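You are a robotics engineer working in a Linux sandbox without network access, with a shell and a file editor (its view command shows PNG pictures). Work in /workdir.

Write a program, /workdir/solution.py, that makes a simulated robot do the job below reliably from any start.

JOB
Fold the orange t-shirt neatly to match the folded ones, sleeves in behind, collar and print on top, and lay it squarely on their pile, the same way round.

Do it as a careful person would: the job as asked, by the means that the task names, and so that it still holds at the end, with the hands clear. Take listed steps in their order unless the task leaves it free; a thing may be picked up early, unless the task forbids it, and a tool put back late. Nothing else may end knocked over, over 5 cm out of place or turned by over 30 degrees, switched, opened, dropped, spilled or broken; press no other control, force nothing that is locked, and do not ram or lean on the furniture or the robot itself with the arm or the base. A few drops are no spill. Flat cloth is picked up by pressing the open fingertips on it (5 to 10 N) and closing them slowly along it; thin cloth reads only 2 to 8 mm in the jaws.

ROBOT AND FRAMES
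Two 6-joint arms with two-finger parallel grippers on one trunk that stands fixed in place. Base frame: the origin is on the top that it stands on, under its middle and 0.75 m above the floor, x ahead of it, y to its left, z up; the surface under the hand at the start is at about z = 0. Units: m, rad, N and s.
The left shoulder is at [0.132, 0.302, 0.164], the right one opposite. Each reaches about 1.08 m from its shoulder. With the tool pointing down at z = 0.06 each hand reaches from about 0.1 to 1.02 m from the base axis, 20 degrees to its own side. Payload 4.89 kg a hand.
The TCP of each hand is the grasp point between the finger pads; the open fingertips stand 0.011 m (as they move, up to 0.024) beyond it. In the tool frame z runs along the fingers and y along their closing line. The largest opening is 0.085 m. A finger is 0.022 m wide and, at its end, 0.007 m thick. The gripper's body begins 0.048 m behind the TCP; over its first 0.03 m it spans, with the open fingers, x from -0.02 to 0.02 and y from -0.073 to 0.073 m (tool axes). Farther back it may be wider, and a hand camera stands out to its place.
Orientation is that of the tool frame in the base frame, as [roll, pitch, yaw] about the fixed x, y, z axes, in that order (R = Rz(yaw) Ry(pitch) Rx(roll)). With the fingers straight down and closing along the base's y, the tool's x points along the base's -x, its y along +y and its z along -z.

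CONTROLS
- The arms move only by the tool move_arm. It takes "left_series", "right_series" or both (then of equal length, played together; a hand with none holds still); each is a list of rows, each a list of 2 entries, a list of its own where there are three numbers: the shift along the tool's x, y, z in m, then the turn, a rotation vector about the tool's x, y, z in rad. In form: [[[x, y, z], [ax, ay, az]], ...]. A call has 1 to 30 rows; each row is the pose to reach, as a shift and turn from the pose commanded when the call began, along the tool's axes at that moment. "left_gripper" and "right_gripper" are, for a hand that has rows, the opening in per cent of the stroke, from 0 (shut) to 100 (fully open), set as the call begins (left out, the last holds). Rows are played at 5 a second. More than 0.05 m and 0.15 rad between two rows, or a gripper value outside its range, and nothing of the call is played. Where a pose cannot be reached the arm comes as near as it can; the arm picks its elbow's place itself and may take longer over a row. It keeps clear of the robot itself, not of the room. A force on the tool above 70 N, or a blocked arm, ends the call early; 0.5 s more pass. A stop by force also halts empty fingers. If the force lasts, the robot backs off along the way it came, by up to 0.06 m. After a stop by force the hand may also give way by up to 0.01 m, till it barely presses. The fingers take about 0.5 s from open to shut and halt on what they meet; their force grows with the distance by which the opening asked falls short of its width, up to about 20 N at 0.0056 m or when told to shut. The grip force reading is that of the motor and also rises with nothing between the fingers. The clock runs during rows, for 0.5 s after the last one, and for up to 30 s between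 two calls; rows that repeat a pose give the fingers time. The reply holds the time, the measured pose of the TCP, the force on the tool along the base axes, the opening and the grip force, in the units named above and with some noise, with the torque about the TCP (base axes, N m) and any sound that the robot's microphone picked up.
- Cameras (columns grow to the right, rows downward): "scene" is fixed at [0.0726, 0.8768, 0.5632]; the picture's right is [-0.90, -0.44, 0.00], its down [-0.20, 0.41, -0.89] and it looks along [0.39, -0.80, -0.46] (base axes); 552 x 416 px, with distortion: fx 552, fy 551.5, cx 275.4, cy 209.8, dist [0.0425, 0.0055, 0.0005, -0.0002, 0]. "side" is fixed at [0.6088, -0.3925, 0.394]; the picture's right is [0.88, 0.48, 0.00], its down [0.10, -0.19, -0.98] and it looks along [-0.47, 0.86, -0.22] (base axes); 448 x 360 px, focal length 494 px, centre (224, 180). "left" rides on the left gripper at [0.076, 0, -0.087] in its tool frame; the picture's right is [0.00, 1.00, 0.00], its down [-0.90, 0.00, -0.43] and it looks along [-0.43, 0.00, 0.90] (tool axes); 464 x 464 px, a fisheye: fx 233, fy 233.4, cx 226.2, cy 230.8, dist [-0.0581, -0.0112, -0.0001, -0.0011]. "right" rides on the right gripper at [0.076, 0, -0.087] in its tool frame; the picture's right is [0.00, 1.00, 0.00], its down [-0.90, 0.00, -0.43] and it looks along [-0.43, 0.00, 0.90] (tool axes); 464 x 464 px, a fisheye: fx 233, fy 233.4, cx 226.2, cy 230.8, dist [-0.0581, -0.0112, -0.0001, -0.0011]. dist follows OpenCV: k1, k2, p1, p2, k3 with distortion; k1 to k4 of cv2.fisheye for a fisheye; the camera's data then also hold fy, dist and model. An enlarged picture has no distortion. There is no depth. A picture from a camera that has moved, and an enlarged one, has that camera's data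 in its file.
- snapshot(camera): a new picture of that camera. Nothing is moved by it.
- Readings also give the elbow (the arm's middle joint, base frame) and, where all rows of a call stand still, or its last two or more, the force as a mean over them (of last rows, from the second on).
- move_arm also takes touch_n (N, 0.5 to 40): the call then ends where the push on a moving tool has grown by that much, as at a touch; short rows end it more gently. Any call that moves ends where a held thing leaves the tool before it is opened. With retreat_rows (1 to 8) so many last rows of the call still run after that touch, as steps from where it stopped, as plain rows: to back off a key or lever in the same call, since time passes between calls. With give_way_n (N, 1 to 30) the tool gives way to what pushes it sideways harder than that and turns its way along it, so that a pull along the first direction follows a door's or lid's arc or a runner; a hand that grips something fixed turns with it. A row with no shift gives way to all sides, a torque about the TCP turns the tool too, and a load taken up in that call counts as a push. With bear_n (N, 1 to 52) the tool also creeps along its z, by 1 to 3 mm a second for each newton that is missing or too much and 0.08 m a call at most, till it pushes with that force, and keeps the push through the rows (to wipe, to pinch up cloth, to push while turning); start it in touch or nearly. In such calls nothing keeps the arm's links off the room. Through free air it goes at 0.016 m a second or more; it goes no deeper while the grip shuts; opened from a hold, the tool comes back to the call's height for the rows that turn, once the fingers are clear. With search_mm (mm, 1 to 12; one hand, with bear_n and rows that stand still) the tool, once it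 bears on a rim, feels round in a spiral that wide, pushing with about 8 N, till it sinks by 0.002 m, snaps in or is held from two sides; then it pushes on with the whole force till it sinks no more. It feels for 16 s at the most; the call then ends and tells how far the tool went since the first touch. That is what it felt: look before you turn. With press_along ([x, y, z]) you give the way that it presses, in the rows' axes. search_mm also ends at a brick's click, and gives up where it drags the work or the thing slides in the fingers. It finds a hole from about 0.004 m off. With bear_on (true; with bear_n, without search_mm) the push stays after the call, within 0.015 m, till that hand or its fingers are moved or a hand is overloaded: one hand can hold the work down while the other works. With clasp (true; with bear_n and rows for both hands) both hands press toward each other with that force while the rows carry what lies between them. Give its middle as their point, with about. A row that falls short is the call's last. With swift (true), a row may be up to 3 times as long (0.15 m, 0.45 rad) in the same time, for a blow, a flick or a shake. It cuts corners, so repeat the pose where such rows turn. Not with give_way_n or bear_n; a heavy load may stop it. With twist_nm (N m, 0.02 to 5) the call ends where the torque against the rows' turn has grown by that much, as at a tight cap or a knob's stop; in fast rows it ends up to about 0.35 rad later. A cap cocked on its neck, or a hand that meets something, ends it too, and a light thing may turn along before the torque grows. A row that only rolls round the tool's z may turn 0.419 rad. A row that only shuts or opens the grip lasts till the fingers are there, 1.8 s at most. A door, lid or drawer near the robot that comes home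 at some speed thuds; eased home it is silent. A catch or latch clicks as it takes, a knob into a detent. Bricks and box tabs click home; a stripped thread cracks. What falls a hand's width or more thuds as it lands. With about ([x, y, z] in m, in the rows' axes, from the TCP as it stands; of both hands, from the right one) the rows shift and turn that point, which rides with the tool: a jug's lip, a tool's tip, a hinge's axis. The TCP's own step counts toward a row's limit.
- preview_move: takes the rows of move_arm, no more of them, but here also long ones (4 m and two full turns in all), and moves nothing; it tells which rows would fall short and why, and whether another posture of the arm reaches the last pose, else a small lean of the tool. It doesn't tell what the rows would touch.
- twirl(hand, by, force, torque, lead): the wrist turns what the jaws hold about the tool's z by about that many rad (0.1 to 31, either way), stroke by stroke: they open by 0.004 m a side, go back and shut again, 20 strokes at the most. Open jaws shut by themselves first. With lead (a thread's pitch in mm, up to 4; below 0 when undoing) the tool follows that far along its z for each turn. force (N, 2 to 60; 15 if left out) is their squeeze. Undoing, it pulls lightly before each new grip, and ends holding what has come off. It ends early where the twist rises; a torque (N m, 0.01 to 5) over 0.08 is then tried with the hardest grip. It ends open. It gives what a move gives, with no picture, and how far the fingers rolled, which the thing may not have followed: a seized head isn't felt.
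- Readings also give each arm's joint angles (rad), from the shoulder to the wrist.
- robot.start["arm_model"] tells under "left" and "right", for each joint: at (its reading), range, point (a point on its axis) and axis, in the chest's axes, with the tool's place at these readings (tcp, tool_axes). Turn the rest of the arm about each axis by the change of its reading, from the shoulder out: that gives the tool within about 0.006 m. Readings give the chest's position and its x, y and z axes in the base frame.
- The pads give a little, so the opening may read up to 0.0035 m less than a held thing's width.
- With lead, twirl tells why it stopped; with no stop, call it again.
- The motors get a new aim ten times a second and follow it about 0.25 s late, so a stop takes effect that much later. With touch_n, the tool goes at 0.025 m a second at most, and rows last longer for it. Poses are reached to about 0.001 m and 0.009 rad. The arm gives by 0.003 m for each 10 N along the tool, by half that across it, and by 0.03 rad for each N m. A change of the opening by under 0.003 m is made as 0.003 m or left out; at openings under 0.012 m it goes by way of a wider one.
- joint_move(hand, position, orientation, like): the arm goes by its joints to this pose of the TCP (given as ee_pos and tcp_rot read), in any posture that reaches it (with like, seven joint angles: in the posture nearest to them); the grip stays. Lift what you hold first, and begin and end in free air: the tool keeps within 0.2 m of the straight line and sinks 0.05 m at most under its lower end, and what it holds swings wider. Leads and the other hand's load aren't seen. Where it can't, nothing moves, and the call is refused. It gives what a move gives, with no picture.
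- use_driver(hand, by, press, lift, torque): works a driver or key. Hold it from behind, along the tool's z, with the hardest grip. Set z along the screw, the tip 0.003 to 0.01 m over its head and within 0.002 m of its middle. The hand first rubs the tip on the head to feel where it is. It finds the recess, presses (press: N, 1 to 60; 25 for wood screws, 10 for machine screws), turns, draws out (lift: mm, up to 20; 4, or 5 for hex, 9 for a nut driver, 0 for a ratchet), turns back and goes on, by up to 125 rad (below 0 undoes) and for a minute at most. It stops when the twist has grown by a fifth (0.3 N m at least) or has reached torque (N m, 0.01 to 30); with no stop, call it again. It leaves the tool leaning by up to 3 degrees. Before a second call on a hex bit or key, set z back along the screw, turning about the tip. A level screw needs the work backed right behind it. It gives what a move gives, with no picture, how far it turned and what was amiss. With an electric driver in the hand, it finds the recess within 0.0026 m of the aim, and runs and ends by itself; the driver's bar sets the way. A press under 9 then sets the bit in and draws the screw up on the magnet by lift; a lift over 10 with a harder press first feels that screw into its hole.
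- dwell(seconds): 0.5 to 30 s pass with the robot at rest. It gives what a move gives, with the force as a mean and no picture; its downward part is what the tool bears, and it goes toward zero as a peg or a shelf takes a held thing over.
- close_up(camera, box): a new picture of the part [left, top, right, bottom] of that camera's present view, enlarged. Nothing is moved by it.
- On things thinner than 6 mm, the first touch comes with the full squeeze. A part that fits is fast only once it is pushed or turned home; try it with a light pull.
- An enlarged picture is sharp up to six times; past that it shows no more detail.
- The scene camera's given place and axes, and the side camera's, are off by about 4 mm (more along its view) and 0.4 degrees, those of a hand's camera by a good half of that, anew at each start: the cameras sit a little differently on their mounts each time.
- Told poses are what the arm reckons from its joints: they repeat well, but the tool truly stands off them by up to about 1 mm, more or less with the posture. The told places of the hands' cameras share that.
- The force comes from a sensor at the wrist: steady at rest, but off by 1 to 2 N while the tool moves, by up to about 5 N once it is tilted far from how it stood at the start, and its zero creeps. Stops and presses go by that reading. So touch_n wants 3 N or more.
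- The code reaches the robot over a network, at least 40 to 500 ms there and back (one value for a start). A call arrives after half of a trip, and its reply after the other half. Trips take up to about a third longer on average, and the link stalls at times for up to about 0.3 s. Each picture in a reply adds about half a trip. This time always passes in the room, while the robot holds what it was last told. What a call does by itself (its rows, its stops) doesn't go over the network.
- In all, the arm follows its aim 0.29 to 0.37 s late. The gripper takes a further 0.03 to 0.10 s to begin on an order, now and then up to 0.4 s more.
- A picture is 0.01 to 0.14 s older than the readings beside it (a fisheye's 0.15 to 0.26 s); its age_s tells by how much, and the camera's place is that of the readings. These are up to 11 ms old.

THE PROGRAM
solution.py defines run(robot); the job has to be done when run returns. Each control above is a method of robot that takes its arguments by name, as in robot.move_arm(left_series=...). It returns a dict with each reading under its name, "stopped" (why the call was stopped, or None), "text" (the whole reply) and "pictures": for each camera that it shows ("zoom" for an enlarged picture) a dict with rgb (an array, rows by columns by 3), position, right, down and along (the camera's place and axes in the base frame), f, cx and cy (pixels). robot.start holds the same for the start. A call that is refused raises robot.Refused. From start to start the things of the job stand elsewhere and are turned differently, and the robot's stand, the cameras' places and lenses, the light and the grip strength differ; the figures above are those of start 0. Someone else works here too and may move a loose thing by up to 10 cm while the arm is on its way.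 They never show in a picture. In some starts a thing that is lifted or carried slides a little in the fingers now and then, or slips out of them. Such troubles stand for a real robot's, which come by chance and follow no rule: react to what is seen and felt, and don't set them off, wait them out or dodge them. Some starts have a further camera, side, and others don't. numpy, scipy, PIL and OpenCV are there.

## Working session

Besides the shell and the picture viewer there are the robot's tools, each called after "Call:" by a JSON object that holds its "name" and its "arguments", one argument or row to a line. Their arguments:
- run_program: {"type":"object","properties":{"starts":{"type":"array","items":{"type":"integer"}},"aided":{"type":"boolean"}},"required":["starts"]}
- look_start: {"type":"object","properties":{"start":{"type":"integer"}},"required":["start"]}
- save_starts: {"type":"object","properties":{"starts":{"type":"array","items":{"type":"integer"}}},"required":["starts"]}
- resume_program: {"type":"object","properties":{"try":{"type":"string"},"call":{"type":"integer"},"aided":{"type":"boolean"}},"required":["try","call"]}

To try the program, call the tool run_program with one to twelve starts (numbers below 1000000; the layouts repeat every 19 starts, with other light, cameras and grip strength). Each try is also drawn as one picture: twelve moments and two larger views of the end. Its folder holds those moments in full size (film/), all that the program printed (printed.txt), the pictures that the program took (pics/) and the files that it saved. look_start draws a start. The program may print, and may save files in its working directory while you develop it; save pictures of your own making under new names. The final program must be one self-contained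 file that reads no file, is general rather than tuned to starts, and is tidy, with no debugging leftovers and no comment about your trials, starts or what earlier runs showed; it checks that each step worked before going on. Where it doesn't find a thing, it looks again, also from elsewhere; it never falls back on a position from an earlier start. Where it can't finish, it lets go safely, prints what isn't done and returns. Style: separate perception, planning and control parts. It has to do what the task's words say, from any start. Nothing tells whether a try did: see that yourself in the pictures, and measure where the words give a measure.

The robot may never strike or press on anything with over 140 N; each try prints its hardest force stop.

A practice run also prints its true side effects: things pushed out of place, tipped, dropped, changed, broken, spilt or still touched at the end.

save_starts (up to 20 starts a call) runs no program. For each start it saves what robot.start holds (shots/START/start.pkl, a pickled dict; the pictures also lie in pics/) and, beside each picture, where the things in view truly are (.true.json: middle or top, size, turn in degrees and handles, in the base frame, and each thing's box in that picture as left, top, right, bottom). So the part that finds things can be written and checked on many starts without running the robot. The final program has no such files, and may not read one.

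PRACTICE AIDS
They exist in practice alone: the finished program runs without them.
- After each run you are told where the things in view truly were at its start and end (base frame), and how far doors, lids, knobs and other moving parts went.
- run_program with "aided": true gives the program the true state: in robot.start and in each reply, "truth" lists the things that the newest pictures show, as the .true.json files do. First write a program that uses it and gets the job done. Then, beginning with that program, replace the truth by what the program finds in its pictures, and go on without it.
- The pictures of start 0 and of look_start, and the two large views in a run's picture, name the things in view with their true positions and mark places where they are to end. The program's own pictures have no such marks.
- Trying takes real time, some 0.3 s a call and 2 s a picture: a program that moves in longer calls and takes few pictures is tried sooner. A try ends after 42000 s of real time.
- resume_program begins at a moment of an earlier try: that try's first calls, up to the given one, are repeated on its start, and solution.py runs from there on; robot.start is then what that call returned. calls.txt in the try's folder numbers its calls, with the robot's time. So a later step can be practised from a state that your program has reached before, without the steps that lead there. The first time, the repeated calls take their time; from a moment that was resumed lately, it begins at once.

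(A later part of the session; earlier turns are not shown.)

```bash
cd /workdir; wc -l src/*.py; cat src/0_head.py; cat build.sh
```

```text
  203 src/0_head.py
  370 src/1_perception.py
  545 src/2_planning.py
  408 src/3_control.py
 1526 total
"""Fold the orange t-shirt like the folded ones and lay it on their pile.

The shirt is drawn out of its heap, spread face down in a free lane of the table, folded in from both sides
and then in half, and drawn by its fold onto the pile. Every step starts from a new picture.

A hand's pose is (x, y, z, yaw, lean x, lean y). At yaw 0 the fingers close along y and the camera rides on
the -x side. The lean is how far the wrist is tipped away from above the fingertips, in rad.
"""

import contextlib
import enum
import itertools
from dataclasses import dataclass

import cv2
import numpy as np
from scipy import ndimage, optimize
from scipy.spatial.transform import Rotation


class Trouble(Exception):
    """A step did not work out; the message says what is amiss."""


class Missed(Trouble):
    """The cloth was not there to be taken where it had been seen, and nothing was done with it."""


# ======================================================================================================
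# Geometry of the robot and the shirt
# ======================================================================================================

UP = np.array([0.0, 0.0, 1.0])
FINGERS_DOWN = np.diag([-1.0, 1.0, -1.0])
QUARTER = np.pi / 2

HANDS = ("left", "right")
OTHER = {"left": "right", "right": "left"}
SIDE = {"left": 1.0, "right": -1.0}
SHOULDER = {hand: np.array([0.06, 0.42 * SIDE[hand], 0.164]) for hand in HANDS}
UPPER_ARM, FOREARM, WRIST_OFFSET, WRIST_LINK, TOOL_LENGTH = 0.425, 0.392, 0.134, 0.1, 0.242
STROKE, CLOSED_TIPS = 0.085, 0.024
CAMERA_PLACE = np.array([0.076, 0.0, -0.087])
CAMERA_AXIS = np.array([-0.43, 0.0, 0.903])

# The balls that stand for each link, from the arm's foot to its wrist: their number and their radius, and
# the berth that the robot keeps between them and its other parts.
LINK_BALLS = (3, 4, 9, 4, 9, 4, 3, 4)
LINK_RADII = np.repeat((0.072, 0.06, 0.052, 0.06, 0.042, 0.042, 0.042, 0.042), LINK_BALLS)
LINK_BERTHS = np.repeat((0.02, 0.024, 0.02, 0.008, 0.02, 0.03, 0.006, 0.003), (3, 4, 13, 6, 1, 2, 4, 7))
# Balls for the gripper and its camera: x, y, z in the tool frame, how y follows the opening, and radius.
GRIPPER = np.array(
    [[0.0, side * y, z, side * follow, radius] for side in (-1, 1) for y, z, follow, radius in
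     ((0.004, 0.006, 0.5, 0.014), (0.006, -0.014, 0.5, 0.016), (0.016, -0.04, 0.43, 0.019),
      (0.036, -0.066, 0.17, 0.022), (0.015, -0.08, 0.0, 0.03))]
    + [[0.04, 0.0, -0.11, 0.0, 0.022], [0.078, 0.0, -0.097, 0.0, 0.026]])
BALL_RADII = np.append(LINK_RADII, GRIPPER[:, 4])
BERTH_RADII = np.append(LINK_RADII + LINK_BERTHS, GRIPPER[:, 4])
NEAR_BALLS, ARM_BALLS, WRIST_BALLS = slice(0, 16), slice(7, None), slice(29, None)

# The post between the arms, its foot and its bracket, as capsules: two ends and a radius.
POST = (((-0.007, 0.0, 0.1), (-0.217, 0.0, 1.0), 0.018),
        ((0.0, 0.0, 0.0), (0.0, 0.0, 0.025), 0.052),
        ((0.052, 0.0, 0.095), (-0.03, 0.0, 0.095), 0.028),
        ((-0.06, 0.0, 0.1), (-0.068, 0.0, 0.1), 0.034))

# The window stands this far beyond the table's edge, and its handle within these heights.
WINDOW_SETBACK, HANDLE_SETBACK, HANDLE_HEIGHTS = 0.125, 0.072, (0.29, 0.46)

# Half of the flat shirt's outline without the sleeves: along from the hem, and across from the middle.
HEM_HALF, BODY_LENGTH, ARMPIT = 0.155, 0.435, 0.255
BODY_SIDE = ((0.0, HEM_HALF), (ARMPIT, 0.16))
SHOULDER_LINE = ((0.435, 0.055), (0.403, 0.125))
SLEEVE_MIDDLE, SLEEVE_END = 0.315, 0.215
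FOLD_LINE, SHOULDER_PINCH, HEAP_SPAN = 0.092, 0.075, 0.26
PRINT_MIDDLE, PRINT_SIZE, PACKET_SIZE = (0.285, 0.0), np.array([0.14, 0.09]), (0.215, 0.18)
COLLAR_TIPS, PILE_TOP = 0.012, 0.042
# Heights at which the outlines show.
FLAT_LEVEL, PACKET_LEVEL, PILE_LEVEL, STACKED_LEVEL = 0.004, 0.012, 0.032, 0.05


def unit(angle):
    return np.stack([np.cos(angle), np.sin(angle)], axis=-1)


def heading(vector):
    return np.arctan2(vector[..., 1], vector[..., 0])


def length(vector):
    return np.linalg.norm(vector, axis=-1)


def wrap(angle):
    return (angle + np.pi) % (2 * np.pi) - np.pi


def turned(points, angle):
    points = np.asarray(points, float)
    return points[..., :1] * unit(angle) + points[..., 1:] * unit(angle + QUARTER)


def shortfall(value, wanted):
    return np.maximum(wanted - value, 0.0)


@dataclass
class Frame:
    """A place and a direction on the table; its coordinates run along that direction and to its left."""

    origin: np.ndarray
    angle: float

    def to_base(self, local):
        return self.origin + turned(local, self.angle)

    def to_local(self, points):
        return turned(points - self.origin, -self.angle)

    def pose(self, along, across, z, yaw=0.0, lean=(0.0, 0.0)):
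        return np.array([*self.to_base((along, across)), z, self.angle + yaw, *turned(lean, self.angle)])


@dataclass
class Packet:
    """A folded shirt: its frame lies in its middle and points to its collar."""

    frame: Frame
    size: np.ndarray

    def corners(self, grow=0.0):
        return self.frame.to_base(np.array([(1, 1), (-1, 1), (-1, -1), (1, -1)]) * (self.size / 2 + grow))


def tool_axes(poses):
    """Rotation matrices of the tool for poses of any leading shape."""
    flat = poses.reshape(-1, 6)
    zero = np.zeros(len(flat))
    lean = Rotation.from_rotvec(np.stack([-flat[:, 5], flat[:, 4], zero], axis=-1))
    yaw = Rotation.from_rotvec(np.stack([zero, zero, flat[:, 3]], axis=-1))
    return ((lean * yaw).as_matrix() @ FINGERS_DOWN).reshape(poses.shape[:-1] + (3, 3))


def fingertip_reach(opening, lean):
    """How far the lowest edge of the fingertips lies under the TCP."""
    beyond = np.sqrt(0.057 ** 2 - (opening / 2 - 0.005) ** 2) - 0.033
    return beyond * np.cos(lean) + 0.011 * np.sin(lean)


def swing_to(hand, places):
    """The direction from a shoulder to these places. An arm gets behind itself by way of the robot's middle."""
    middle = -SIDE[hand] * QUARTER / 2
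    return middle + wrap(heading(places[..., :2] - SHOULDER[hand][:2]) - middle)


def arm_balls(hand, poses, opening=0.045):
    """Centres of the balls that stand for an arm at these poses, and how far it is from its joints' limits."""
    side, shoulder = SIDE[hand], SHOULDER[hand]
    tcp, axes = poses[..., :3], tool_axes(poses)
    fingers = axes[..., 2]
    wrist = tcp - TOOL_LENGTH * fingers
    span = length((wrist - shoulder)[..., :2])
    swing = swing_to(hand, wrist) + side * np.arcsin(WRIST_OFFSET / np.maximum(span, WRIST_OFFSET))
    out = np.stack([np.cos(swing), np.sin(swing), 0 * swing], axis=-1)
    inward = side * np.cross(out, UP)

    def raised(angle):
        return np.cos(angle)[..., None] * out + np.sin(angle)[..., None] * UP

    knuckle = wrist - WRIST_LINK * raised(np.arctan2((fingers * out).sum(-1), -fingers[..., 2]))
    ahead, above = ((knuckle - shoulder) * out).sum(-1), knuckle[..., 2] - shoulder[2]
    reach = np.hypot(ahead, above)
    bend = np.clip((UPPER_ARM ** 2 + reach ** 2 - FOREARM ** 2) / (2 * UPPER_ARM * reach), -1, 1)
    elbow = shoulder + UPPER_ARM * raised(np.arctan2(above, ahead) + np.arccos(bend))
    forearm_end, shoulder = knuckle - WRIST_OFFSET * inward, shoulder + 0 * out
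    ends = ((shoulder - 0.13 * UP, shoulder + 0.01 * UP), (shoulder, shoulder + 0.15 * inward),
            (shoulder + 0.138 * inward, elbow + 0.138 * inward), (elbow + 0.15 * inward, elbow),
            (elbow + 0.007 * inward, forearm_end + 0.007 * inward), (forearm_end - 0.01 * inward, knuckle),
            (1.15 * knuckle - 0.15 * wrist, wrist), (wrist - 0.015 * fingers, tcp - 0.11 * fingers))
    links = [np.linspace(first, last, count, axis=-2) for (first, last), count in zip(ends, LINK_BALLS)]
    gripper = GRIPPER[:, :3] + opening * np.outer(GRIPPER[:, 3], (0, 1, 0))
    gripper = tcp[..., None, :] + gripper @ np.swapaxes(axes, -1, -2)
    roll = np.abs(swing - poses[..., 3])
    slack = np.min([0.83 - reach, reach - 0.11, span - 0.13, 0.15 * (3.05 - roll)], axis=0)
    return np.concatenate(links + [gripper], axis=-2), slack


def post_gap(points):
    gaps = []
    for first, last, radius in POST:
        axis, offset = np.subtract(last, first), points - first
        along = np.clip(offset @ axis / (axis @ axis), 0, 1)
        gaps.append(length(offset - along[..., None] * axis) - radius)
    return np.min(gaps, axis=0)


def ball_gap(centres, radii, other_centres, other_radii):
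    """The least gap between two sets of balls."""
    a, b = centres.astype(np.float32), other_centres.astype(np.float32)
    squares = (a * a).sum(-1)[..., None] + (b * b).sum(-1)[..., None, :] - 2 * a @ np.swapaxes(b, -1, -2)
    return (np.sqrt(np.maximum(squares, 0)) - (radii[:, None] + other_radii).astype(np.float32)).min(axis=(-1, -2))


#!/bin/bash
# usage: build.sh [dev [extra file]]
cd /workdir; cat src/[0-9]_*.py > solution.py
[ "$1" = dev ] && cat dev/wrap.py $2 >> solution.py
python -c "import ast;ast.parse(open('solution.py').read())"; wc -l solution.py
```

```bash
cd /workdir; cat src/2_planning.py
```

```text
# ======================================================================================================
# Planning
# ======================================================================================================

LEAST_GAP, WANTED_GAP, CRAMPED = 0.006, 0.04, 8.0
ROW_SHIFT, ROW_TURN = 0.046, 0.145
PINCH_HEIGHT, TRAVEL_HEIGHT, CLEAR_HEIGHT, STANDBY_HEIGHT = 0.026, 0.115, 0.18, 0.42
LEANS = 0.1 * np.array([pair for pair in itertools.product(range(-5, 6), repeat=2) if np.hypot(*pair) < 5.2])
TRAILER, HANDOVER, TOW_HEIGHT, CROSSING_HEIGHT = 0.155, 0.33, 0.045, 0.14
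EDGE_BITE, SMOOTHING_OPENING, TUCKING_OPENING = 0.011, 0.015, 0.06


@dataclass
class Room:
    """The table, the pile and a map of the distance from other things."""

    table: Table
    pile: Packet
    clutter: np.ndarray

    def free(self, points):
        """How far these places on the table are from the robot's feet and from other things."""
        post = [post_gap(np.insert(points, 2, z, axis=-1)) for z in (0.0, 0.095)]
        feet = [length(points - SHOULDER[hand][:2]) - BALL_RADII[0] for hand in HANDS]
        return np.min(post + feet + [sample(self.clutter, points)], axis=0)

    def off_pile(self, points):
        return box_distance(self.pile.frame.to_local(points), self.pile.size)

    def pinchable(self, place, others, berth=0.0):
        """This place, or else the nearest of the others at which the fingers keep off the sill and the pile, and
        the given berth from everything else."""
        places = np.vstack([place, others])
        barred = (self.table.inside(places) < 0.016) | (self.off_pile(places) < 0.05) | (self.free(places) < berth)
        return places[np.argmin(length(places - place) + barred)]


class Grip(enum.Enum):
    PINCH = "flat cloth on the table"
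    FEEL = "flat cloth at an unknown height"
    CLUTCH = "cloth that stands in a heap"
    PUSH = "cloth that is only pushed"
    SMOOTH = "cloth that is only smoothed"

    @property
    def holds(self):
        return self not in (Grip.PUSH, Grip.SMOOTH)


@dataclass
class Move:
    """What is to be done with the cloth. Each option has one track of poses for every place to be pinched, and
    costs by the reluctance more than the one before it. The openings are those for taking and for letting go."""

    options: list
    opening: float
    release: float
    grip: Grip = Grip.PINCH
    reluctance: float = 0.5
    stretch: bool = False
    undo_on_slip: bool = False


@dataclass
class Carry:
    """A move given to the hands. Their paths run from above the cloth onto it, and end with two poses off it."""

    paths: dict
    standby: dict
    cost: float
    gap: float


def grid(along, across):
    return np.array(list(itertools.product(along, across)), float)


def around(place, margin):
    return place + grid((-margin, margin), (-margin, margin))


def search(cost, guesses, spread, rounds=7, count=150):
    """The cheapest of many candidates that are scattered ever more closely round the best ones so far."""
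    random, best = np.random.default_rng(0), np.asarray(guesses, float)
    for scale in np.geomspace(1.0, 0.12, rounds):
        parents = best[random.integers(len(best), size=count)]
        candidates = np.concatenate([best, parents + scale * np.asarray(spread) * random.normal(size=parents.shape)])
        costs = cost(candidates)
        best = candidates[np.argsort(costs)[:8]]
    return best[0], costs.min()


def subdivide(knots, rows=1):
    """Poses between these knots, at most so many rows of a call apart."""
    knots = np.asarray(knots, float)
    steps = np.diff(knots, axis=0)
    sizes = np.maximum(length(steps[..., :3]) / ROW_SHIFT, (np.abs(steps[..., 3]) + length(steps[..., 4:])) / ROW_TURN)
    counts = np.ceil(sizes.reshape(len(steps), -1).max(-1) / rows + 1e-9).astype(int)
    return np.concatenate([knots[:1]] + [np.linspace(a, b, n + 1)[1:] for a, b, n in zip(knots, knots[1:], counts)])


def shifted_up(poses, by):
    return poses + (0, 0, by, 0, 0, 0)


def lifted(pose, height):
    return np.array([*pose[:2], max(pose[2], height), *pose[3:]])


# ---------------------------------------- Room for the arms -------------------------------------------

def crowding(gap):
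    return 300 * shortfall(gap, WANTED_GAP) ** 2 + 1e4 * shortfall(gap, WANTED_GAP / 2) ** 2


def arm_gap(hand, poses, table):
    """An arm's balls, and its least gap to the post, the window, its own links and its joints' limits."""
    balls, slack = arm_balls(hand, poses)
    arm = balls[..., ARM_BALLS, :]
    around = np.minimum(post_gap(arm) - BERTH_RADII[ARM_BALLS], table.window_gap(arm) - BALL_RADII[ARM_BALLS]).min(-1)
    own = ball_gap(balls[..., WRIST_BALLS, :], BERTH_RADII[WRIST_BALLS] + 0.007, balls[..., NEAR_BALLS, :], BERTH_RADII[NEAR_BALLS])
    return balls, np.min([slack, around, own], axis=0)


def arms_apart(balls, other_balls):
    return ball_gap(balls, BERTH_RADII, other_balls, BERTH_RADII)


def both_gaps(poses, table):
    """The gaps of each arm and between them, for poses whose last axis but one runs over the hands."""
    (left, left_gap), (right, right_gap) = (arm_gap(hand, poses[..., i, :], table) for i, hand in enumerate(HANDS))
    return np.array([left_gap, right_gap, arms_apart(left, right)])


def waypoints(hand, first, last):
    """Pairs of poses between two others: on the straight line or round the shoulder, setting out early or late."""
    shares = np.array([(1 / 3, 2 / 3), (0, 0), (0, 0.5), (0.5, 1), (1, 1)])
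    straight, ends = first + shares[..., None] * (last - first), np.array([first[:2], last[:2]])
    swings, reaches = (np.interp(shares, (0, 1), values) for values in (swing_to(hand, ends), length(ends - SHOULDER[hand][:2])))
    return [*straight, *np.dstack([SHOULDER[hand][:2] + reaches[..., None] * unit(swings), straight[..., 2:]])]


def plan_transit(start, goal, table):
    """Paths for both empty hands that stay above the cloth and clear of everything, or None."""
    start, goal = (np.array([poses[hand] for hand in HANDS]) for poses in (start, {**start, **goal}))
    first = np.array([lifted(pose, TRAVEL_HEIGHT) for pose in start])

    def cost(between):
        knots = np.insert(between, [0, 2], [first, goal], axis=1)
        poses = np.concatenate([np.linspace(knots[:, i], knots[:, i + 1], 15, axis=1)[:, 1:] for i in range(3)], axis=1)
        steps = np.diff(knots, axis=1)
        way = (length(steps[..., :3]) + 0.25 * length(steps[..., 3:])).sum((1, 2))
        awkward = 100 * shortfall(between[..., 2], TRAVEL_HEIGHT) + 10 * shortfall(0.6, length(between[..., 4:]))
        return crowding(both_gaps(poses, table)).sum((0, 2)) + 0.5 * way + awkward.sum((1, 2))

    guesses = [np.stack(pair, axis=1) for pair in itertools.product(*map(waypoints, HANDS, first, goal))]
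    wanted, between = min(both_gaps(np.array([start, goal]), table).min(), WANTED_GAP) - 0.012, []
    for spread in (0.0, 0.5, 1.0, 1.5):
        if spread:
            between = search(cost, guesses, spread * np.array([0.08, 0.08, 0.08, 0.3, 0.15, 0.15]), count=60)[0]
            guesses = [between, *guesses[::7]]
        rows = subdivide([start, first, *between, goal])
        if both_gaps(rows, table).min() > wanted:
            break
    paths = dict(zip(HANDS, rows.swapaxes(0, 1)))
    for hand, path in paths.items():
        off_window = (table.window_gap(arm_balls(hand, path)[0]) - BALL_RADII)[:, ARM_BALLS].min(-1)
        if off_window.min() < min(off_window[0] - 0.005, 0.0):
            return None
    return paths


def plan_retreat(poses, table):
    """Poses near the present ones in which both arms have more room."""
    now = np.array([poses[hand] for hand in HANDS])

    def cost(shifts):
        return (crowding(both_gaps(now + shifts, table) - 0.02).sum(0) + 100 * (shifts ** 2).sum((1, 2))
                + 100 * shortfall(shifts[..., 2], 0.0).sum(1))

    return dict(zip(HANDS, now + search(cost, [0 * now], (0.02, 0.02, 0.02, 0, 0, 0), rounds=4, count=60)[0]))


def camera_of(poses):
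    axes = tool_axes(poses)
    return poses[..., :3] + axes @ CAMERA_PLACE, axes


def plan_standby(hand, pose, other_poses, table, watched=None):
    """A pose for the idle hand, out of the other's way and out of its sight of the watched points, and its cost."""
    other_balls = arm_balls(OTHER[hand], other_poses)[0]

    def cost(poses):
        balls, gap = arm_gap(hand, poses, table)
        apart = arms_apart(balls[:, None], other_balls).min(-1) - 0.03
        beside = length(poses[:, None, :2] - other_poses[:, :2]).min(-1)
        total = crowding(gap - 0.01) + crowding(apart) + 10 * shortfall(beside, 0.28) ** 2
        if watched is not None:
            total += 10 * hidden(camera_of(other_poses)[0], watched, balls, BALL_RADII + 0.01).mean(-1)
        astray = shortfall(table.inside(poses[:, :2]), -0.15) + shortfall(poses[:, 0], 0.1)
        return total + 5 * astray + 0.2 * length(poses[:, :2] - pose[:2]) + 0.05 * np.abs(poses[:, 3] - pose[3])

    guesses = [(*pose[:2], STANDBY_HEIGHT, pose[3], 0, 0)] + [
        (*(SHOULDER[hand][:2] + reach * unit(swing)), STANDBY_HEIGHT, pose[3] + follow * (swing - swing_to(hand, pose)), 0, 0)
        for swing in SIDE[hand] * np.linspace(-3.6, 1.2, 13) for reach in (0.3, 0.45) for follow in (0, 1)]
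    return search(cost, guesses, (0.08, 0.08, 0, 0.6, 0, 0), rounds=4, count=60)


def plan_view(places, poses, table, tried=()):
    """The hand that sees all these places best, and poses for it and the other. Tried poses are avoided."""
    points, middle = np.insert(places, 2, 0.0, axis=-1), (places.min(0) + places.max(0)) / 2

    def cost(hand, views):
        (camera, axes), (balls, gap) = camera_of(views), arm_gap(hand, views, table)
        rays = (points - camera[:, None]) @ axes
        off_axis = np.arccos(rays @ CAMERA_AXIS / length(rays) / length(CAMERA_AXIS))
        cut_off = shortfall(FIELD_OF_VIEW - 0.07, off_axis) + shortfall(0.5, np.arctan2(-rays[..., 0], rays[..., 2]))
        behind = hidden(camera, points, balls[:, :WRIST_BALLS.start], BALL_RADII[:WRIST_BALLS.start] + 0.008)
        behind |= hidden(camera, points, POST_BALLS[::2, :3], POST_BALLS[::2, 3] + 0.008)
        slant = length(camera[:, :2] - middle) / camera[:, 2]
        way = length(views[:, :3] - poses[hand][:3]) + 0.25 * np.abs(views[:, 3] - poses[hand][3])
        repeated = sum(shortfall(length(views[:, :2] - pose[:2]), 0.15) for pose in tried)
        return (crowding(gap - 0.01) + 8 * cut_off.max(-1) + 6 * behind.mean(-1) + 3 * slant ** 2 + 8 * repeated
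                + 3 * (camera[:, 2] - 0.4) ** 2 + 10 * shortfall(views[:, 2], 0.26) + 0.15 * way
                + 0.4 * (views[:, 4:] ** 2).sum(-1))

    choices = []
    for hand in HANDS:
        yaws = swing_to(hand, middle) + np.linspace(-2.4, 2.4, 13)
        guesses = [(*(middle + CAMERA_PLACE[0] * unit(yaw)), 0.38, yaw, 0, 0) for yaw in yaws]
        view, total = search(lambda views: cost(hand, views), guesses, (0.06, 0.06, 0.05, 0.3, 0.15, 0.15), count=200)
        standby, more = plan_standby(OTHER[hand], poses[OTHER[hand]], view[None], table, points)
        choices.append((total + more, hand, {hand: view, OTHER[hand]: standby}))
    return min(choices)[1:]


class Leaning:
    """The ways in which a hand may lean about its fingertips along a track. Where they touch, both have to."""

    def __init__(self, hand, track, table, touching=None):
        self.poses = np.repeat(track[:, None], len(LEANS), axis=1)
        leans = turned(LEANS, track[:, None, 3])
        self.poses[..., :2] += CLOSED_TIPS * leans
        self.poses[..., 4:] += leans
        self.balls, self.gaps = arm_gap(hand, self.poses, table)
        self.costs = crowding(self.gaps) + 2 * (LEANS ** 2).sum(-1) + 10 * shortfall(0.65, length(self.poses[..., 4:]))
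        if touching is None:
            self.costs[0, LEANS.any(-1)] = np.inf
        else:
            self.costs[touching] += np.where(LEANS[:, 1] == 0, 3 * LEANS[:, 0] ** 2, np.inf)

    def best(self, other_balls=None):
        """The cheapest run of leans beside the other arm: its poses, balls, cost and least gap."""
        apart = np.ones_like(self.gaps) if other_balls is None else arms_apart(self.balls, other_balls[:, None])
        costs, changes = self.costs + crowding(apart), 3 * ((LEANS[:, None] - LEANS) ** 2).sum(-1)
        totals = [costs[0]]
        for cost in costs[1:]:
            totals.append(cost + (totals[-1] + changes).min(-1))
        picks = [np.argmin(totals[-1])]
        for total in totals[-2::-1]:
            picks.insert(0, np.argmin(total + changes[picks[0]]))
        run = np.arange(len(picks)), picks
        return self.poses[run], self.balls[run], totals[-1].min(), min(self.gaps[run].min(), apart[run].min())


def lean_together(leanings):
    """A carry by one hand or by two that lean in turn to make room for each other."""
    runs = {hand: leaning.best() for hand, leaning in leanings.items()}
    if len(runs) == 2 and arms_apart(runs["left"][1], runs["right"][1]).min() < WANTED_GAP:
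        for hand in HANDS * 2:
            runs[hand] = leanings[hand].best(runs[OTHER[hand]][1])
    paths, _, costs, gaps = zip(*runs.values())
    return Carry(dict(zip(runs, paths)), {}, sum(costs), min(gaps))


def with_leaving(track):
    """A track with two more poses that draw the opened fingers forward and up out of the cloth."""
    last = track[-1]
    forward = unit(heading(last - track[-2]))
    out = last + (*(0.02 * forward), 0.04, 0, 0, 0)
    return np.vstack([track, out, lifted(out, out[2] + 0.06) * (1, 1, 1, 1, 0.5, 0.5)])


def carries_of(tracks, table, grip=Grip.PINCH):
    """Every way to share these tracks among the hands and to turn the hands on them."""
    leanings, touching = {}, 1 if grip.holds else slice(1, -2)
    for (index, track), hand in itertools.product(enumerate(tracks), HANDS):
        track = with_leaving(np.vstack([shifted_up(track[0], 0.09), track]))
        roll = np.mean(swing_to(hand, track) - track[:, 3]) / np.pi
        turns = [(0, 0, 0, np.pi * halves, 0, 0) for halves in (np.floor(roll), np.floor(roll) + 1)]
        leanings[index, hand] = [Leaning(hand, track + turn, table, touching) for turn in turns]
    return [lean_together(dict(zip(hands, choice))) for hands in itertools.permutations(HANDS, len(tracks))
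            for choice in itertools.product(*(leanings[key] for key in enumerate(hands)))]


def best_carry(move, poses, table):
    """The option, the hands and their turns with which a move has the most room."""
    carries = []
    for rank, tracks in enumerate(move.options):
        for carry in carries_of(tracks, table, move.grip):
            turning = sum(abs(path[0, 3] - poses[hand][3]) for hand, path in carry.paths.items())
            carry.cost += move.reluctance * rank + 0.03 * turning + (np.inf if carry.gap < LEAST_GAP else 0.0)
            carries.append(carry)
        if min(carry.cost for carry in carries) < move.reluctance * (rank + 1) + 1:
            break
< truncated lines 306-310 >
...at has ample room, or else the least cramped one, and its carry."""
    choices = []
    for move in moves:
        choices.append((move, best_carry(move, poses, table)))
        if choices[-1][1].cost < CRAMPED:
            break
    move, carry = min(choices, key=lambda choice: choice[1].cost)
    if carry.cost == np.inf:
        raise Trouble("the arms have no room to handle the shirt where it lies")
    for hand in set(HANDS) - set(carry.paths):
        carry.standby[hand] = plan_standby(hand, poses[hand], carry.paths[OTHER[hand]], table)[0]
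    return move, carry


def narrowed(paths, apart, table):
    """These paths of both hands, drawn together wherever they are farther apart than given."""
    middle, half = (paths["left"] + paths["right"]) / 2, (paths["left"] - paths["right"]) / 2
    half[:, :2] *= np.minimum(apart / 2 / length(half[:, :2]), 1.0)[:, None]
    return lean_together({hand: Leaning(hand, middle + SIDE[hand] * half, table) for hand in HANDS}).paths


# ---------------------------------------- What the cloth is to do -------------------------------------

def plan_lane(room):
    """Where the shirt is to be spread: a frame at its hem, pointing to its collar and on toward the pile."""
    pile = room.pile.frame
    entry = pile.to_base((0.25, 0.0))

    def cost(lanes):
        def at(along, across):
            return lanes[:, None, :2] + turned(grid(along, across), lanes[:, None, 2])

        swept = np.hstack([at(np.linspace(0.0, 0.37, 7), np.linspace(-0.21, 0.21, 7)), at((0.44,), np.linspace(-0.14, 0.14, 5))])
        spans = np.hstack([length(at((0.0, 0.2, 0.42), (0.0,)) - SHOULDER[hand][:2]) for hand in HANDS])
        margins = (room.table.inside(at((0.0, 0.4), (-HEM_HALF, HEM_HALF))),
                   room.table.inside(at((0.27, 0.38), (-SLEEVE_END, SLEEVE_END)), sill=0.06),
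                   room.free(swept) + 0.01, room.off_pile(swept), spans - 0.2, 0.84 - spans)
        least = np.array([margin.min(-1) for margin in margins])
        cramped = (400 * shortfall(least, 0.05) ** 2 + 5000 * shortfall(least, 0.015) ** 2).sum(0)
        onward = heading(entry - at((0.215,), (0.0,))[:, 0])
        bends = wrap(onward - lanes[:, 2]) ** 2 + wrap(pile.angle + np.pi - onward) ** 2
        return cramped + 0.4 * bends - 2.5 * np.minimum(np.abs(np.cos(lanes[:, 2])), 0.6)

    def folding_cost(lane):
        cloth = lane.to_base(grid((0.012, SLEEVE_MIDDLE), np.linspace(-0.2, 0.2, 81)))
        moves = [plan_half_fold(grid((0.42,), (SHOULDER_PINCH, -SHOULDER_PINCH)), lane)] + [
            plan_side_fold([(0.012, side * HEM_HALF), (SLEEVE_MIDDLE, side * SLEEVE_END)], cloth, lane, side, room) for side in (1, -1)]
        return sum(min(carry.cost for tracks in move.options[:2] for carry in carries_of(tracks, room.table)) for move in moves)

    places = grid(np.arange(0.1, 0.75, 0.03), np.arange(-0.5, 0.5, 0.03))
    found = [search(cost, np.insert(places, 2, angle, axis=1), (0.02, 0.02, 0.03)) for angle in np.radians(np.arange(-180, 180, 10))]
    lanes = [(total, Frame(lane[:2], lane[2])) for lane, total in sorted(found, key=lambda pair: pair[1])[:8]]
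    return min(lanes, key=lambda pair: pair[0] + 0.6 * folding_cost(pair[1]))[1]


def plan_draw_out(heap, lane, room):
    """Lift the heap by its middle and drag it along the lane, with the side of its cuff to the right."""
    middle, cuff = find_cuff(heap)
    middle, turn = room.pinchable(middle, heap.inner), wrap(lane.angle - cuff + 0.84)
    way = [lane.pose(along, 0.0, z, QUARTER) for along, z in ((0.11, 0.36), (0.1, 0.29), (0.38, 0.06))]
    yaws = lane.angle + QUARTER - np.array([turn, turn - np.copysign(2 * np.pi, turn)])
    return Move([[subdivide([(*middle, 0.09, yaw, 0, 0), (*middle, 0.22, yaw, 0, 0), *way], rows=2)] for yaw in yaws], STROKE, 0.07, Grip.CLUTCH)


def pair_tracks(left, right, lane, way, yaw):
    """Tracks for two pinches that are lifted and then carried abreast in the lane. Each knot of the way has
    the place of their middle, along and across, their height and their distance from it."""
    start, half = Frame((left + right) / 2, heading(right - left) + QUARTER), length(right - left) / 2
    angle = start.angle + wrap(lane.angle - start.angle)
    knots = [(*start.to_base((along, 0.0)), z, start.angle, half, 0) for along, z in ((0.0, PINCH_HEIGHT), (0.03, 0.11))]
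    knots += [(*lane.to_base((along, across)), z, angle, apart, 0) for along, across, z, apart in way]
    x, y, z, angle, half, zero = subdivide(knots, rows=2).T
    return [np.stack([x - side * half * np.sin(angle), y + side * half * np.cos(angle), z, angle + yaw, zero, zero], -1)
            for side in (1, -1)]


def plan_corner_lift(cloth, side, lane, room):
    """Lift the cloth by the two corners on the side that points this way, stretch it, and drag it along the lane
    so that its other face is up."""
    corners = [cloth.farthest(side + turn) for turn in (-QUARTER / 2, QUARTER / 2)]
    left, right = (room.pinchable(corner + 0.018 * unit(heading(cloth.centre - corner)), cloth.inner) for corner in corners)
    way = ((0.12, 0.48, length(right - left) / 2 + 0.015), (0.12, 0.48, 0.21), (0.0, 0.46, 0.21), (0.02, 0.41, 0.21),
           (0.22, 0.2, 0.19), (0.36, 0.06, 0.15))
    ways = [[(along, skew * (0.26 - along), z, half) for along, z, half in way] for skew in (0.0, 0.25, -0.25)]
    return Move([pair_tracks(left, right, lane, way, QUARTER) for way in ways], 0.05, 0.04, stretch=True)


def plan_hem_lift(cloth, hem, lane, room):
    """Lift the shirt by the ends of its hem till it hangs free, and lay it down along the lane."""
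    frame, half = Frame(hem.mean(0), heading(hem[1] - hem[0]) + QUARTER), length(hem[1] - hem[0]) / 2
    left, right = (room.pinchable(frame.to_base((0.008, side * (half - 0.018))), cloth.inner) for side in (1, -1))
    way = [(0.3, 0.42, 0.018), (0.37, 0.57, 0.018), *[(0.43, 0.56, 0.018)] * 4, (0.42, 0.44, 0.018), (0.048, 0.06, 0.018),
           (0.008, 0.032, 0.028)]
    way = [(along, 0.0, z, min(HEM_HALF, half + 0.04) - inset) for along, z, inset in way]
    return Move([pair_tracks(left, right, lane, way, 0.0)], 0.04, 0.03)


def plan_spreading(cloth, frame, lane, room):
    """Moves that may bring the shirt nearer to lying flat and face down in the lane, the most promising first.
    The frame is given where it lies nearly flat."""
    if cloth.span < HEAP_SPAN:
        return [plan_draw_out(cloth, lane, room)]
    hem, moves = find_hem(cloth) if frame is None else hem_corners(cloth, frame), []
    if hem is not None and np.cos(heading(hem[1] - hem[0]) + QUARTER - lane.angle) > -0.35:
        moves = [plan_hem_lift(cloth, hem, lane, room)]
        if frame is not None and is_face_up(cloth, frame):
            crosswise = {side: Frame(lane.to_base((0.21, 0.19 * side)), lane.angle - side * QUARTER) for side in (1, -1)}
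            moves = [plan_corner_lift(cloth, frame.angle + side * QUARTER, way, room) for side, way in crosswise.items()]
    moves += [plan_corner_lift(cloth, lane.angle + np.pi + turn, lane, room) for turn in (0.0, 0.7, -0.7)]
    return moves + [plan_draw_out(cloth, lane, room)]


def turn_choices(turns, count):
    """The ways to turn so many hands by these angles, the slightest first."""
    return sorted(itertools.product(turns, repeat=count), key=length)


def fold_track(first, last, yaw, rise, landing, rows):
    """An arc from one place to another on which the wrist comes to lead the fingers."""
    turn = np.linspace(0, np.pi, rows + 1)[:, None]
    share = (1 - np.cos(turn)) / 2
    z = PINCH_HEIGHT + share * (landing - PINCH_HEIGHT) + rise * np.sin(turn)
    return np.hstack([first + share * (last - first), z, yaw + 0 * z, 0.47 * turn / np.pi * unit(heading(last - first))])


def plan_side_fold(edges, cloth, frame, side, room, berth=0.0):
    """Fold one side over its fold line by these places on its edge, given in the shirt's frame, or by other points
    of the cloth. The hem's corner always goes in by a whole flap. Fingers that are turned to close across the flap
    gather it up, so they take it less far."""
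    def track(first, turn):
        along, across = frame.to_local(first)
        flap = max(side * across - FOLD_LINE, HEM_HALF - EDGE_BITE - FOLD_LINE if along < 0.05 else 0.01)
        last = frame.to_base((along, side * (FOLD_LINE - flap + min(0.05 * np.sin(turn) ** 2, flap))))
        return fold_track(first, last, frame.angle + turn, 0.8 * max(flap, 0.02), 0.036, 10)

    pinches = [room.pinchable(frame.to_base(np.subtract(edge, (0.0, EDGE_BITE * side))), cloth, berth) for edge in edges]
    choices = turn_choices((0.0, -0.4, 0.4, QUARTER), len(edges))
    return Move([[track(pinch, turn) for pinch, turn in zip(pinches, turns)] for turns in choices], 0.035, 0.03)


def plan_half_fold(shoulders, frame):
    """Bring the shoulders, given in the shirt's frame, over onto the hem. The outer fingertips are tipped down to
    the table, and the hands may be turned toward the corners."""
    def track(along, across, turn):
        side = np.sign(across)
        first, last = frame.to_base([(along - 0.012, across), (BODY_LENGTH + 0.002 - along, across + 0.006 * side)])
        poses = fold_track(first, last, frame.angle + QUARTER + side * turn, 0.09, 0.048, 18)
        poses[:, 4:] += np.outer(np.linspace(0.12, 0.0, len(poses)), unit(frame.angle + side * turn))
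        return poses

    choices = turn_choices((0.0, 0.4, -0.35, 0.8), 2)
    options = [[track(*shoulder, turn) for shoulder, turn in zip(shoulders, turns)] for turns in choices]
    return Move(options, 0.04, 0.06, reluctance=0.25, undo_on_slip=True)


def tow_course(packet, room):
    """Places and headings for a hand that draws the packet by its fold onto the pile. The packet follows like a
    trailer, and lags where it is swung round within a short way. The course is given by its length and by how far
    the hand steers off the packet's heading."""
    pile = room.pile
    start = packet.frame.to_base((0.008 - packet.size[0] / 2, 0.0))
    goal = pile.frame.to_base((0.025 - pile.size[0] / 2, 0.0))
    direct, first = length(goal - start), packet.frame.angle + np.pi
    last = first + wrap(pile.frame.angle - packet.frame.angle) * np.interp(direct, (HANDOVER, 0.4), (1.08, 1.0))
    shares, body = np.linspace(0, 1, 41), grid((0.0, -0.1, -0.2), (-0.09, 0.09))

    def course(numbers):
        step = numbers[0] / (len(shares) - 1)
        steering = np.interp(shares[1:], np.linspace(0, 1, len(numbers) - 1), numbers[1:]) * np.minimum(numbers[0] * shares[1:] / 0.04, 1)
        angles = first + np.cumsum([0, *np.sin(steering)]) * step / TRAILER
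        return np.cumsum([start, *step * unit((angles[1:] + angles[:-1]) / 2 + steering)], axis=0), angles, steering

    def faults(numbers):
        places, angles, steering = course(numbers)
        outline, remaining = places[:, None] + turned(body, angles[:, None]), numbers[0] * (1 - shares)
        lined_up = np.interp(remaining, (0.0, 0.1, 0.22, 0.36), (1.0, 0.6, 0.3, 0.0))
        margins = (room.free(outline) - 0.015, room.table.inside(outline) - 0.01, room.free(places)[:, None] - 0.1,
                   (room.off_pile(outline) - 0.02) * np.interp(remaining, (0.28, 0.4), (0.0, 1.0))[:, None])
        return np.concatenate([200 * (places[-1] - goal), [12 * (angles[-1] - last), numbers[0]],
                               np.sqrt(numbers[0]) * np.concatenate([0.2 * steering, 5 * lined_up * (angles - last)]),
                               0.6 * np.diff(steering), *(20 * shortfall(margin, 0.0).ravel() for margin in margins)])

    limits = [direct] + [-1.35] * 12, [direct + 0.6] + [1.35] * 12
    guesses = [[direct + detour, *(np.linspace(swerve, -swerve, 12) + np.clip((last - first) * TRAILER / (direct + detour), -0.6, 0.6))]
               for detour, swerve in ((0.05, 0.0), (0.25, 0.6), (0.25, -0.6))]
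    best = min((optimize.least_squares(faults, guess, bounds=limits, max_nfev=50) for guess in guesses), key=lambda fit: fit.cost)
    places, angles, _ = course(best.x)
    return places + np.outer(shares, goal - places[-1]), angles


def plan_tow(packet, room):
    """Slide the packet along the table, and lift its front well over the pile's edge. Where that is cramped for
    one hand, stop short of the pile for the other to take over."""
    places, angles = tow_course(packet, room)
    way = np.concatenate([[0], np.cumsum(length(np.diff(places, axis=0)))])
    front = places[:, None] + turned(grid((0.0, -0.07), (-0.09, 0.0, 0.09)), angles[:, None])
    nearness = np.minimum.accumulate(room.off_pile(front).min(-1))
    heights = np.minimum(np.interp(nearness, (0.015, 0.09), (CROSSING_HEIGHT, TOW_HEIGHT)),
                         np.interp(way[-1] - way, (0.0, 0.04, 0.15), (0.085, 0.105, CROSSING_HEIGHT)))
    at_pile, options = room.off_pile(places[0]) < 0.045, []
    for end in [way[-1]] + [way[-1] - HANDOVER] * int(way[-1] > HANDOVER + 0.15):
        steps = np.linspace(0, end, round(end / 0.025) + 2)
        x, y, z, yaw = (np.interp(steps, way, values) for values in (*places.T, heights, angles + QUARTER))
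        z = np.minimum(z if end == way[-1] else TOW_HEIGHT, PINCH_HEIGHT + at_pile * PILE_TOP + 1.5 * steps)
        options.append([np.stack([x, y, z, yaw, 0 * z, 0 * z], axis=-1)])
    return Move(options, 0.05, 0.05, Grip.FEEL if at_pile else Grip.PINCH, reluctance=3.5)


def towed(packet, tow, place):
    """Where the packet should lie after the towing hand has let go of it at this place."""
    course = tow.options[0][0]
    angle = course[np.argmin(length(course[:, :2] - place)), 3] + QUARTER
    return Packet(Frame(place + (packet.size[0] / 2 - 0.02) * unit(angle), angle), packet.size)


def plan_smoothing(pile):
    """Smooth the packet on the pile from its middle line outward, at places from its fold toward its collar. The
    track has a pose above each place and one on it."""
    z = PILE_TOP + 0.013 + fingertip_reach(SMOOTHING_OPENING, 0.0)
    track = np.array([pile.frame.pose(along, 0.0, z + above)
                      for along in (-0.07, -0.02, 0.02, 0.06) for above in (0.05, 0.0)])
    return Move([[track[:2 * count]] for count in (4, 3, 2)], SMOOTHING_OPENING, STROKE, Grip.SMOOTH, reluctance=3.0)


def plan_tuck(place, side, pile):
    """Push cloth that hangs over this side of the pile back onto it, with the open fingers side by side."""
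    frame = Frame(pile.frame.origin, pile.frame.angle + side * QUARTER)
    (out, across), (edge, half) = frame.to_local(place), np.roll(pile.size / 2, side)
    inmost = edge - 0.012 + 1.5 * COLLAR_TIPS * (side == 0)
    z = PILE_TOP + 0.004 + fingertip_reach(TUCKING_OPENING, 0.0)
    options = [[np.array([frame.pose(along, np.clip(across, inset - half, half - inset), z)
                          for along in (*np.linspace(out + 0.03, inmost, 6), inmost, inmost + 0.015)])]
               for inset in (0.04, 0.06, 0.08)]
    return Move(options, TUCKING_OPENING, TUCKING_OPENING, Grip.PUSH, reluctance=3.0)
```

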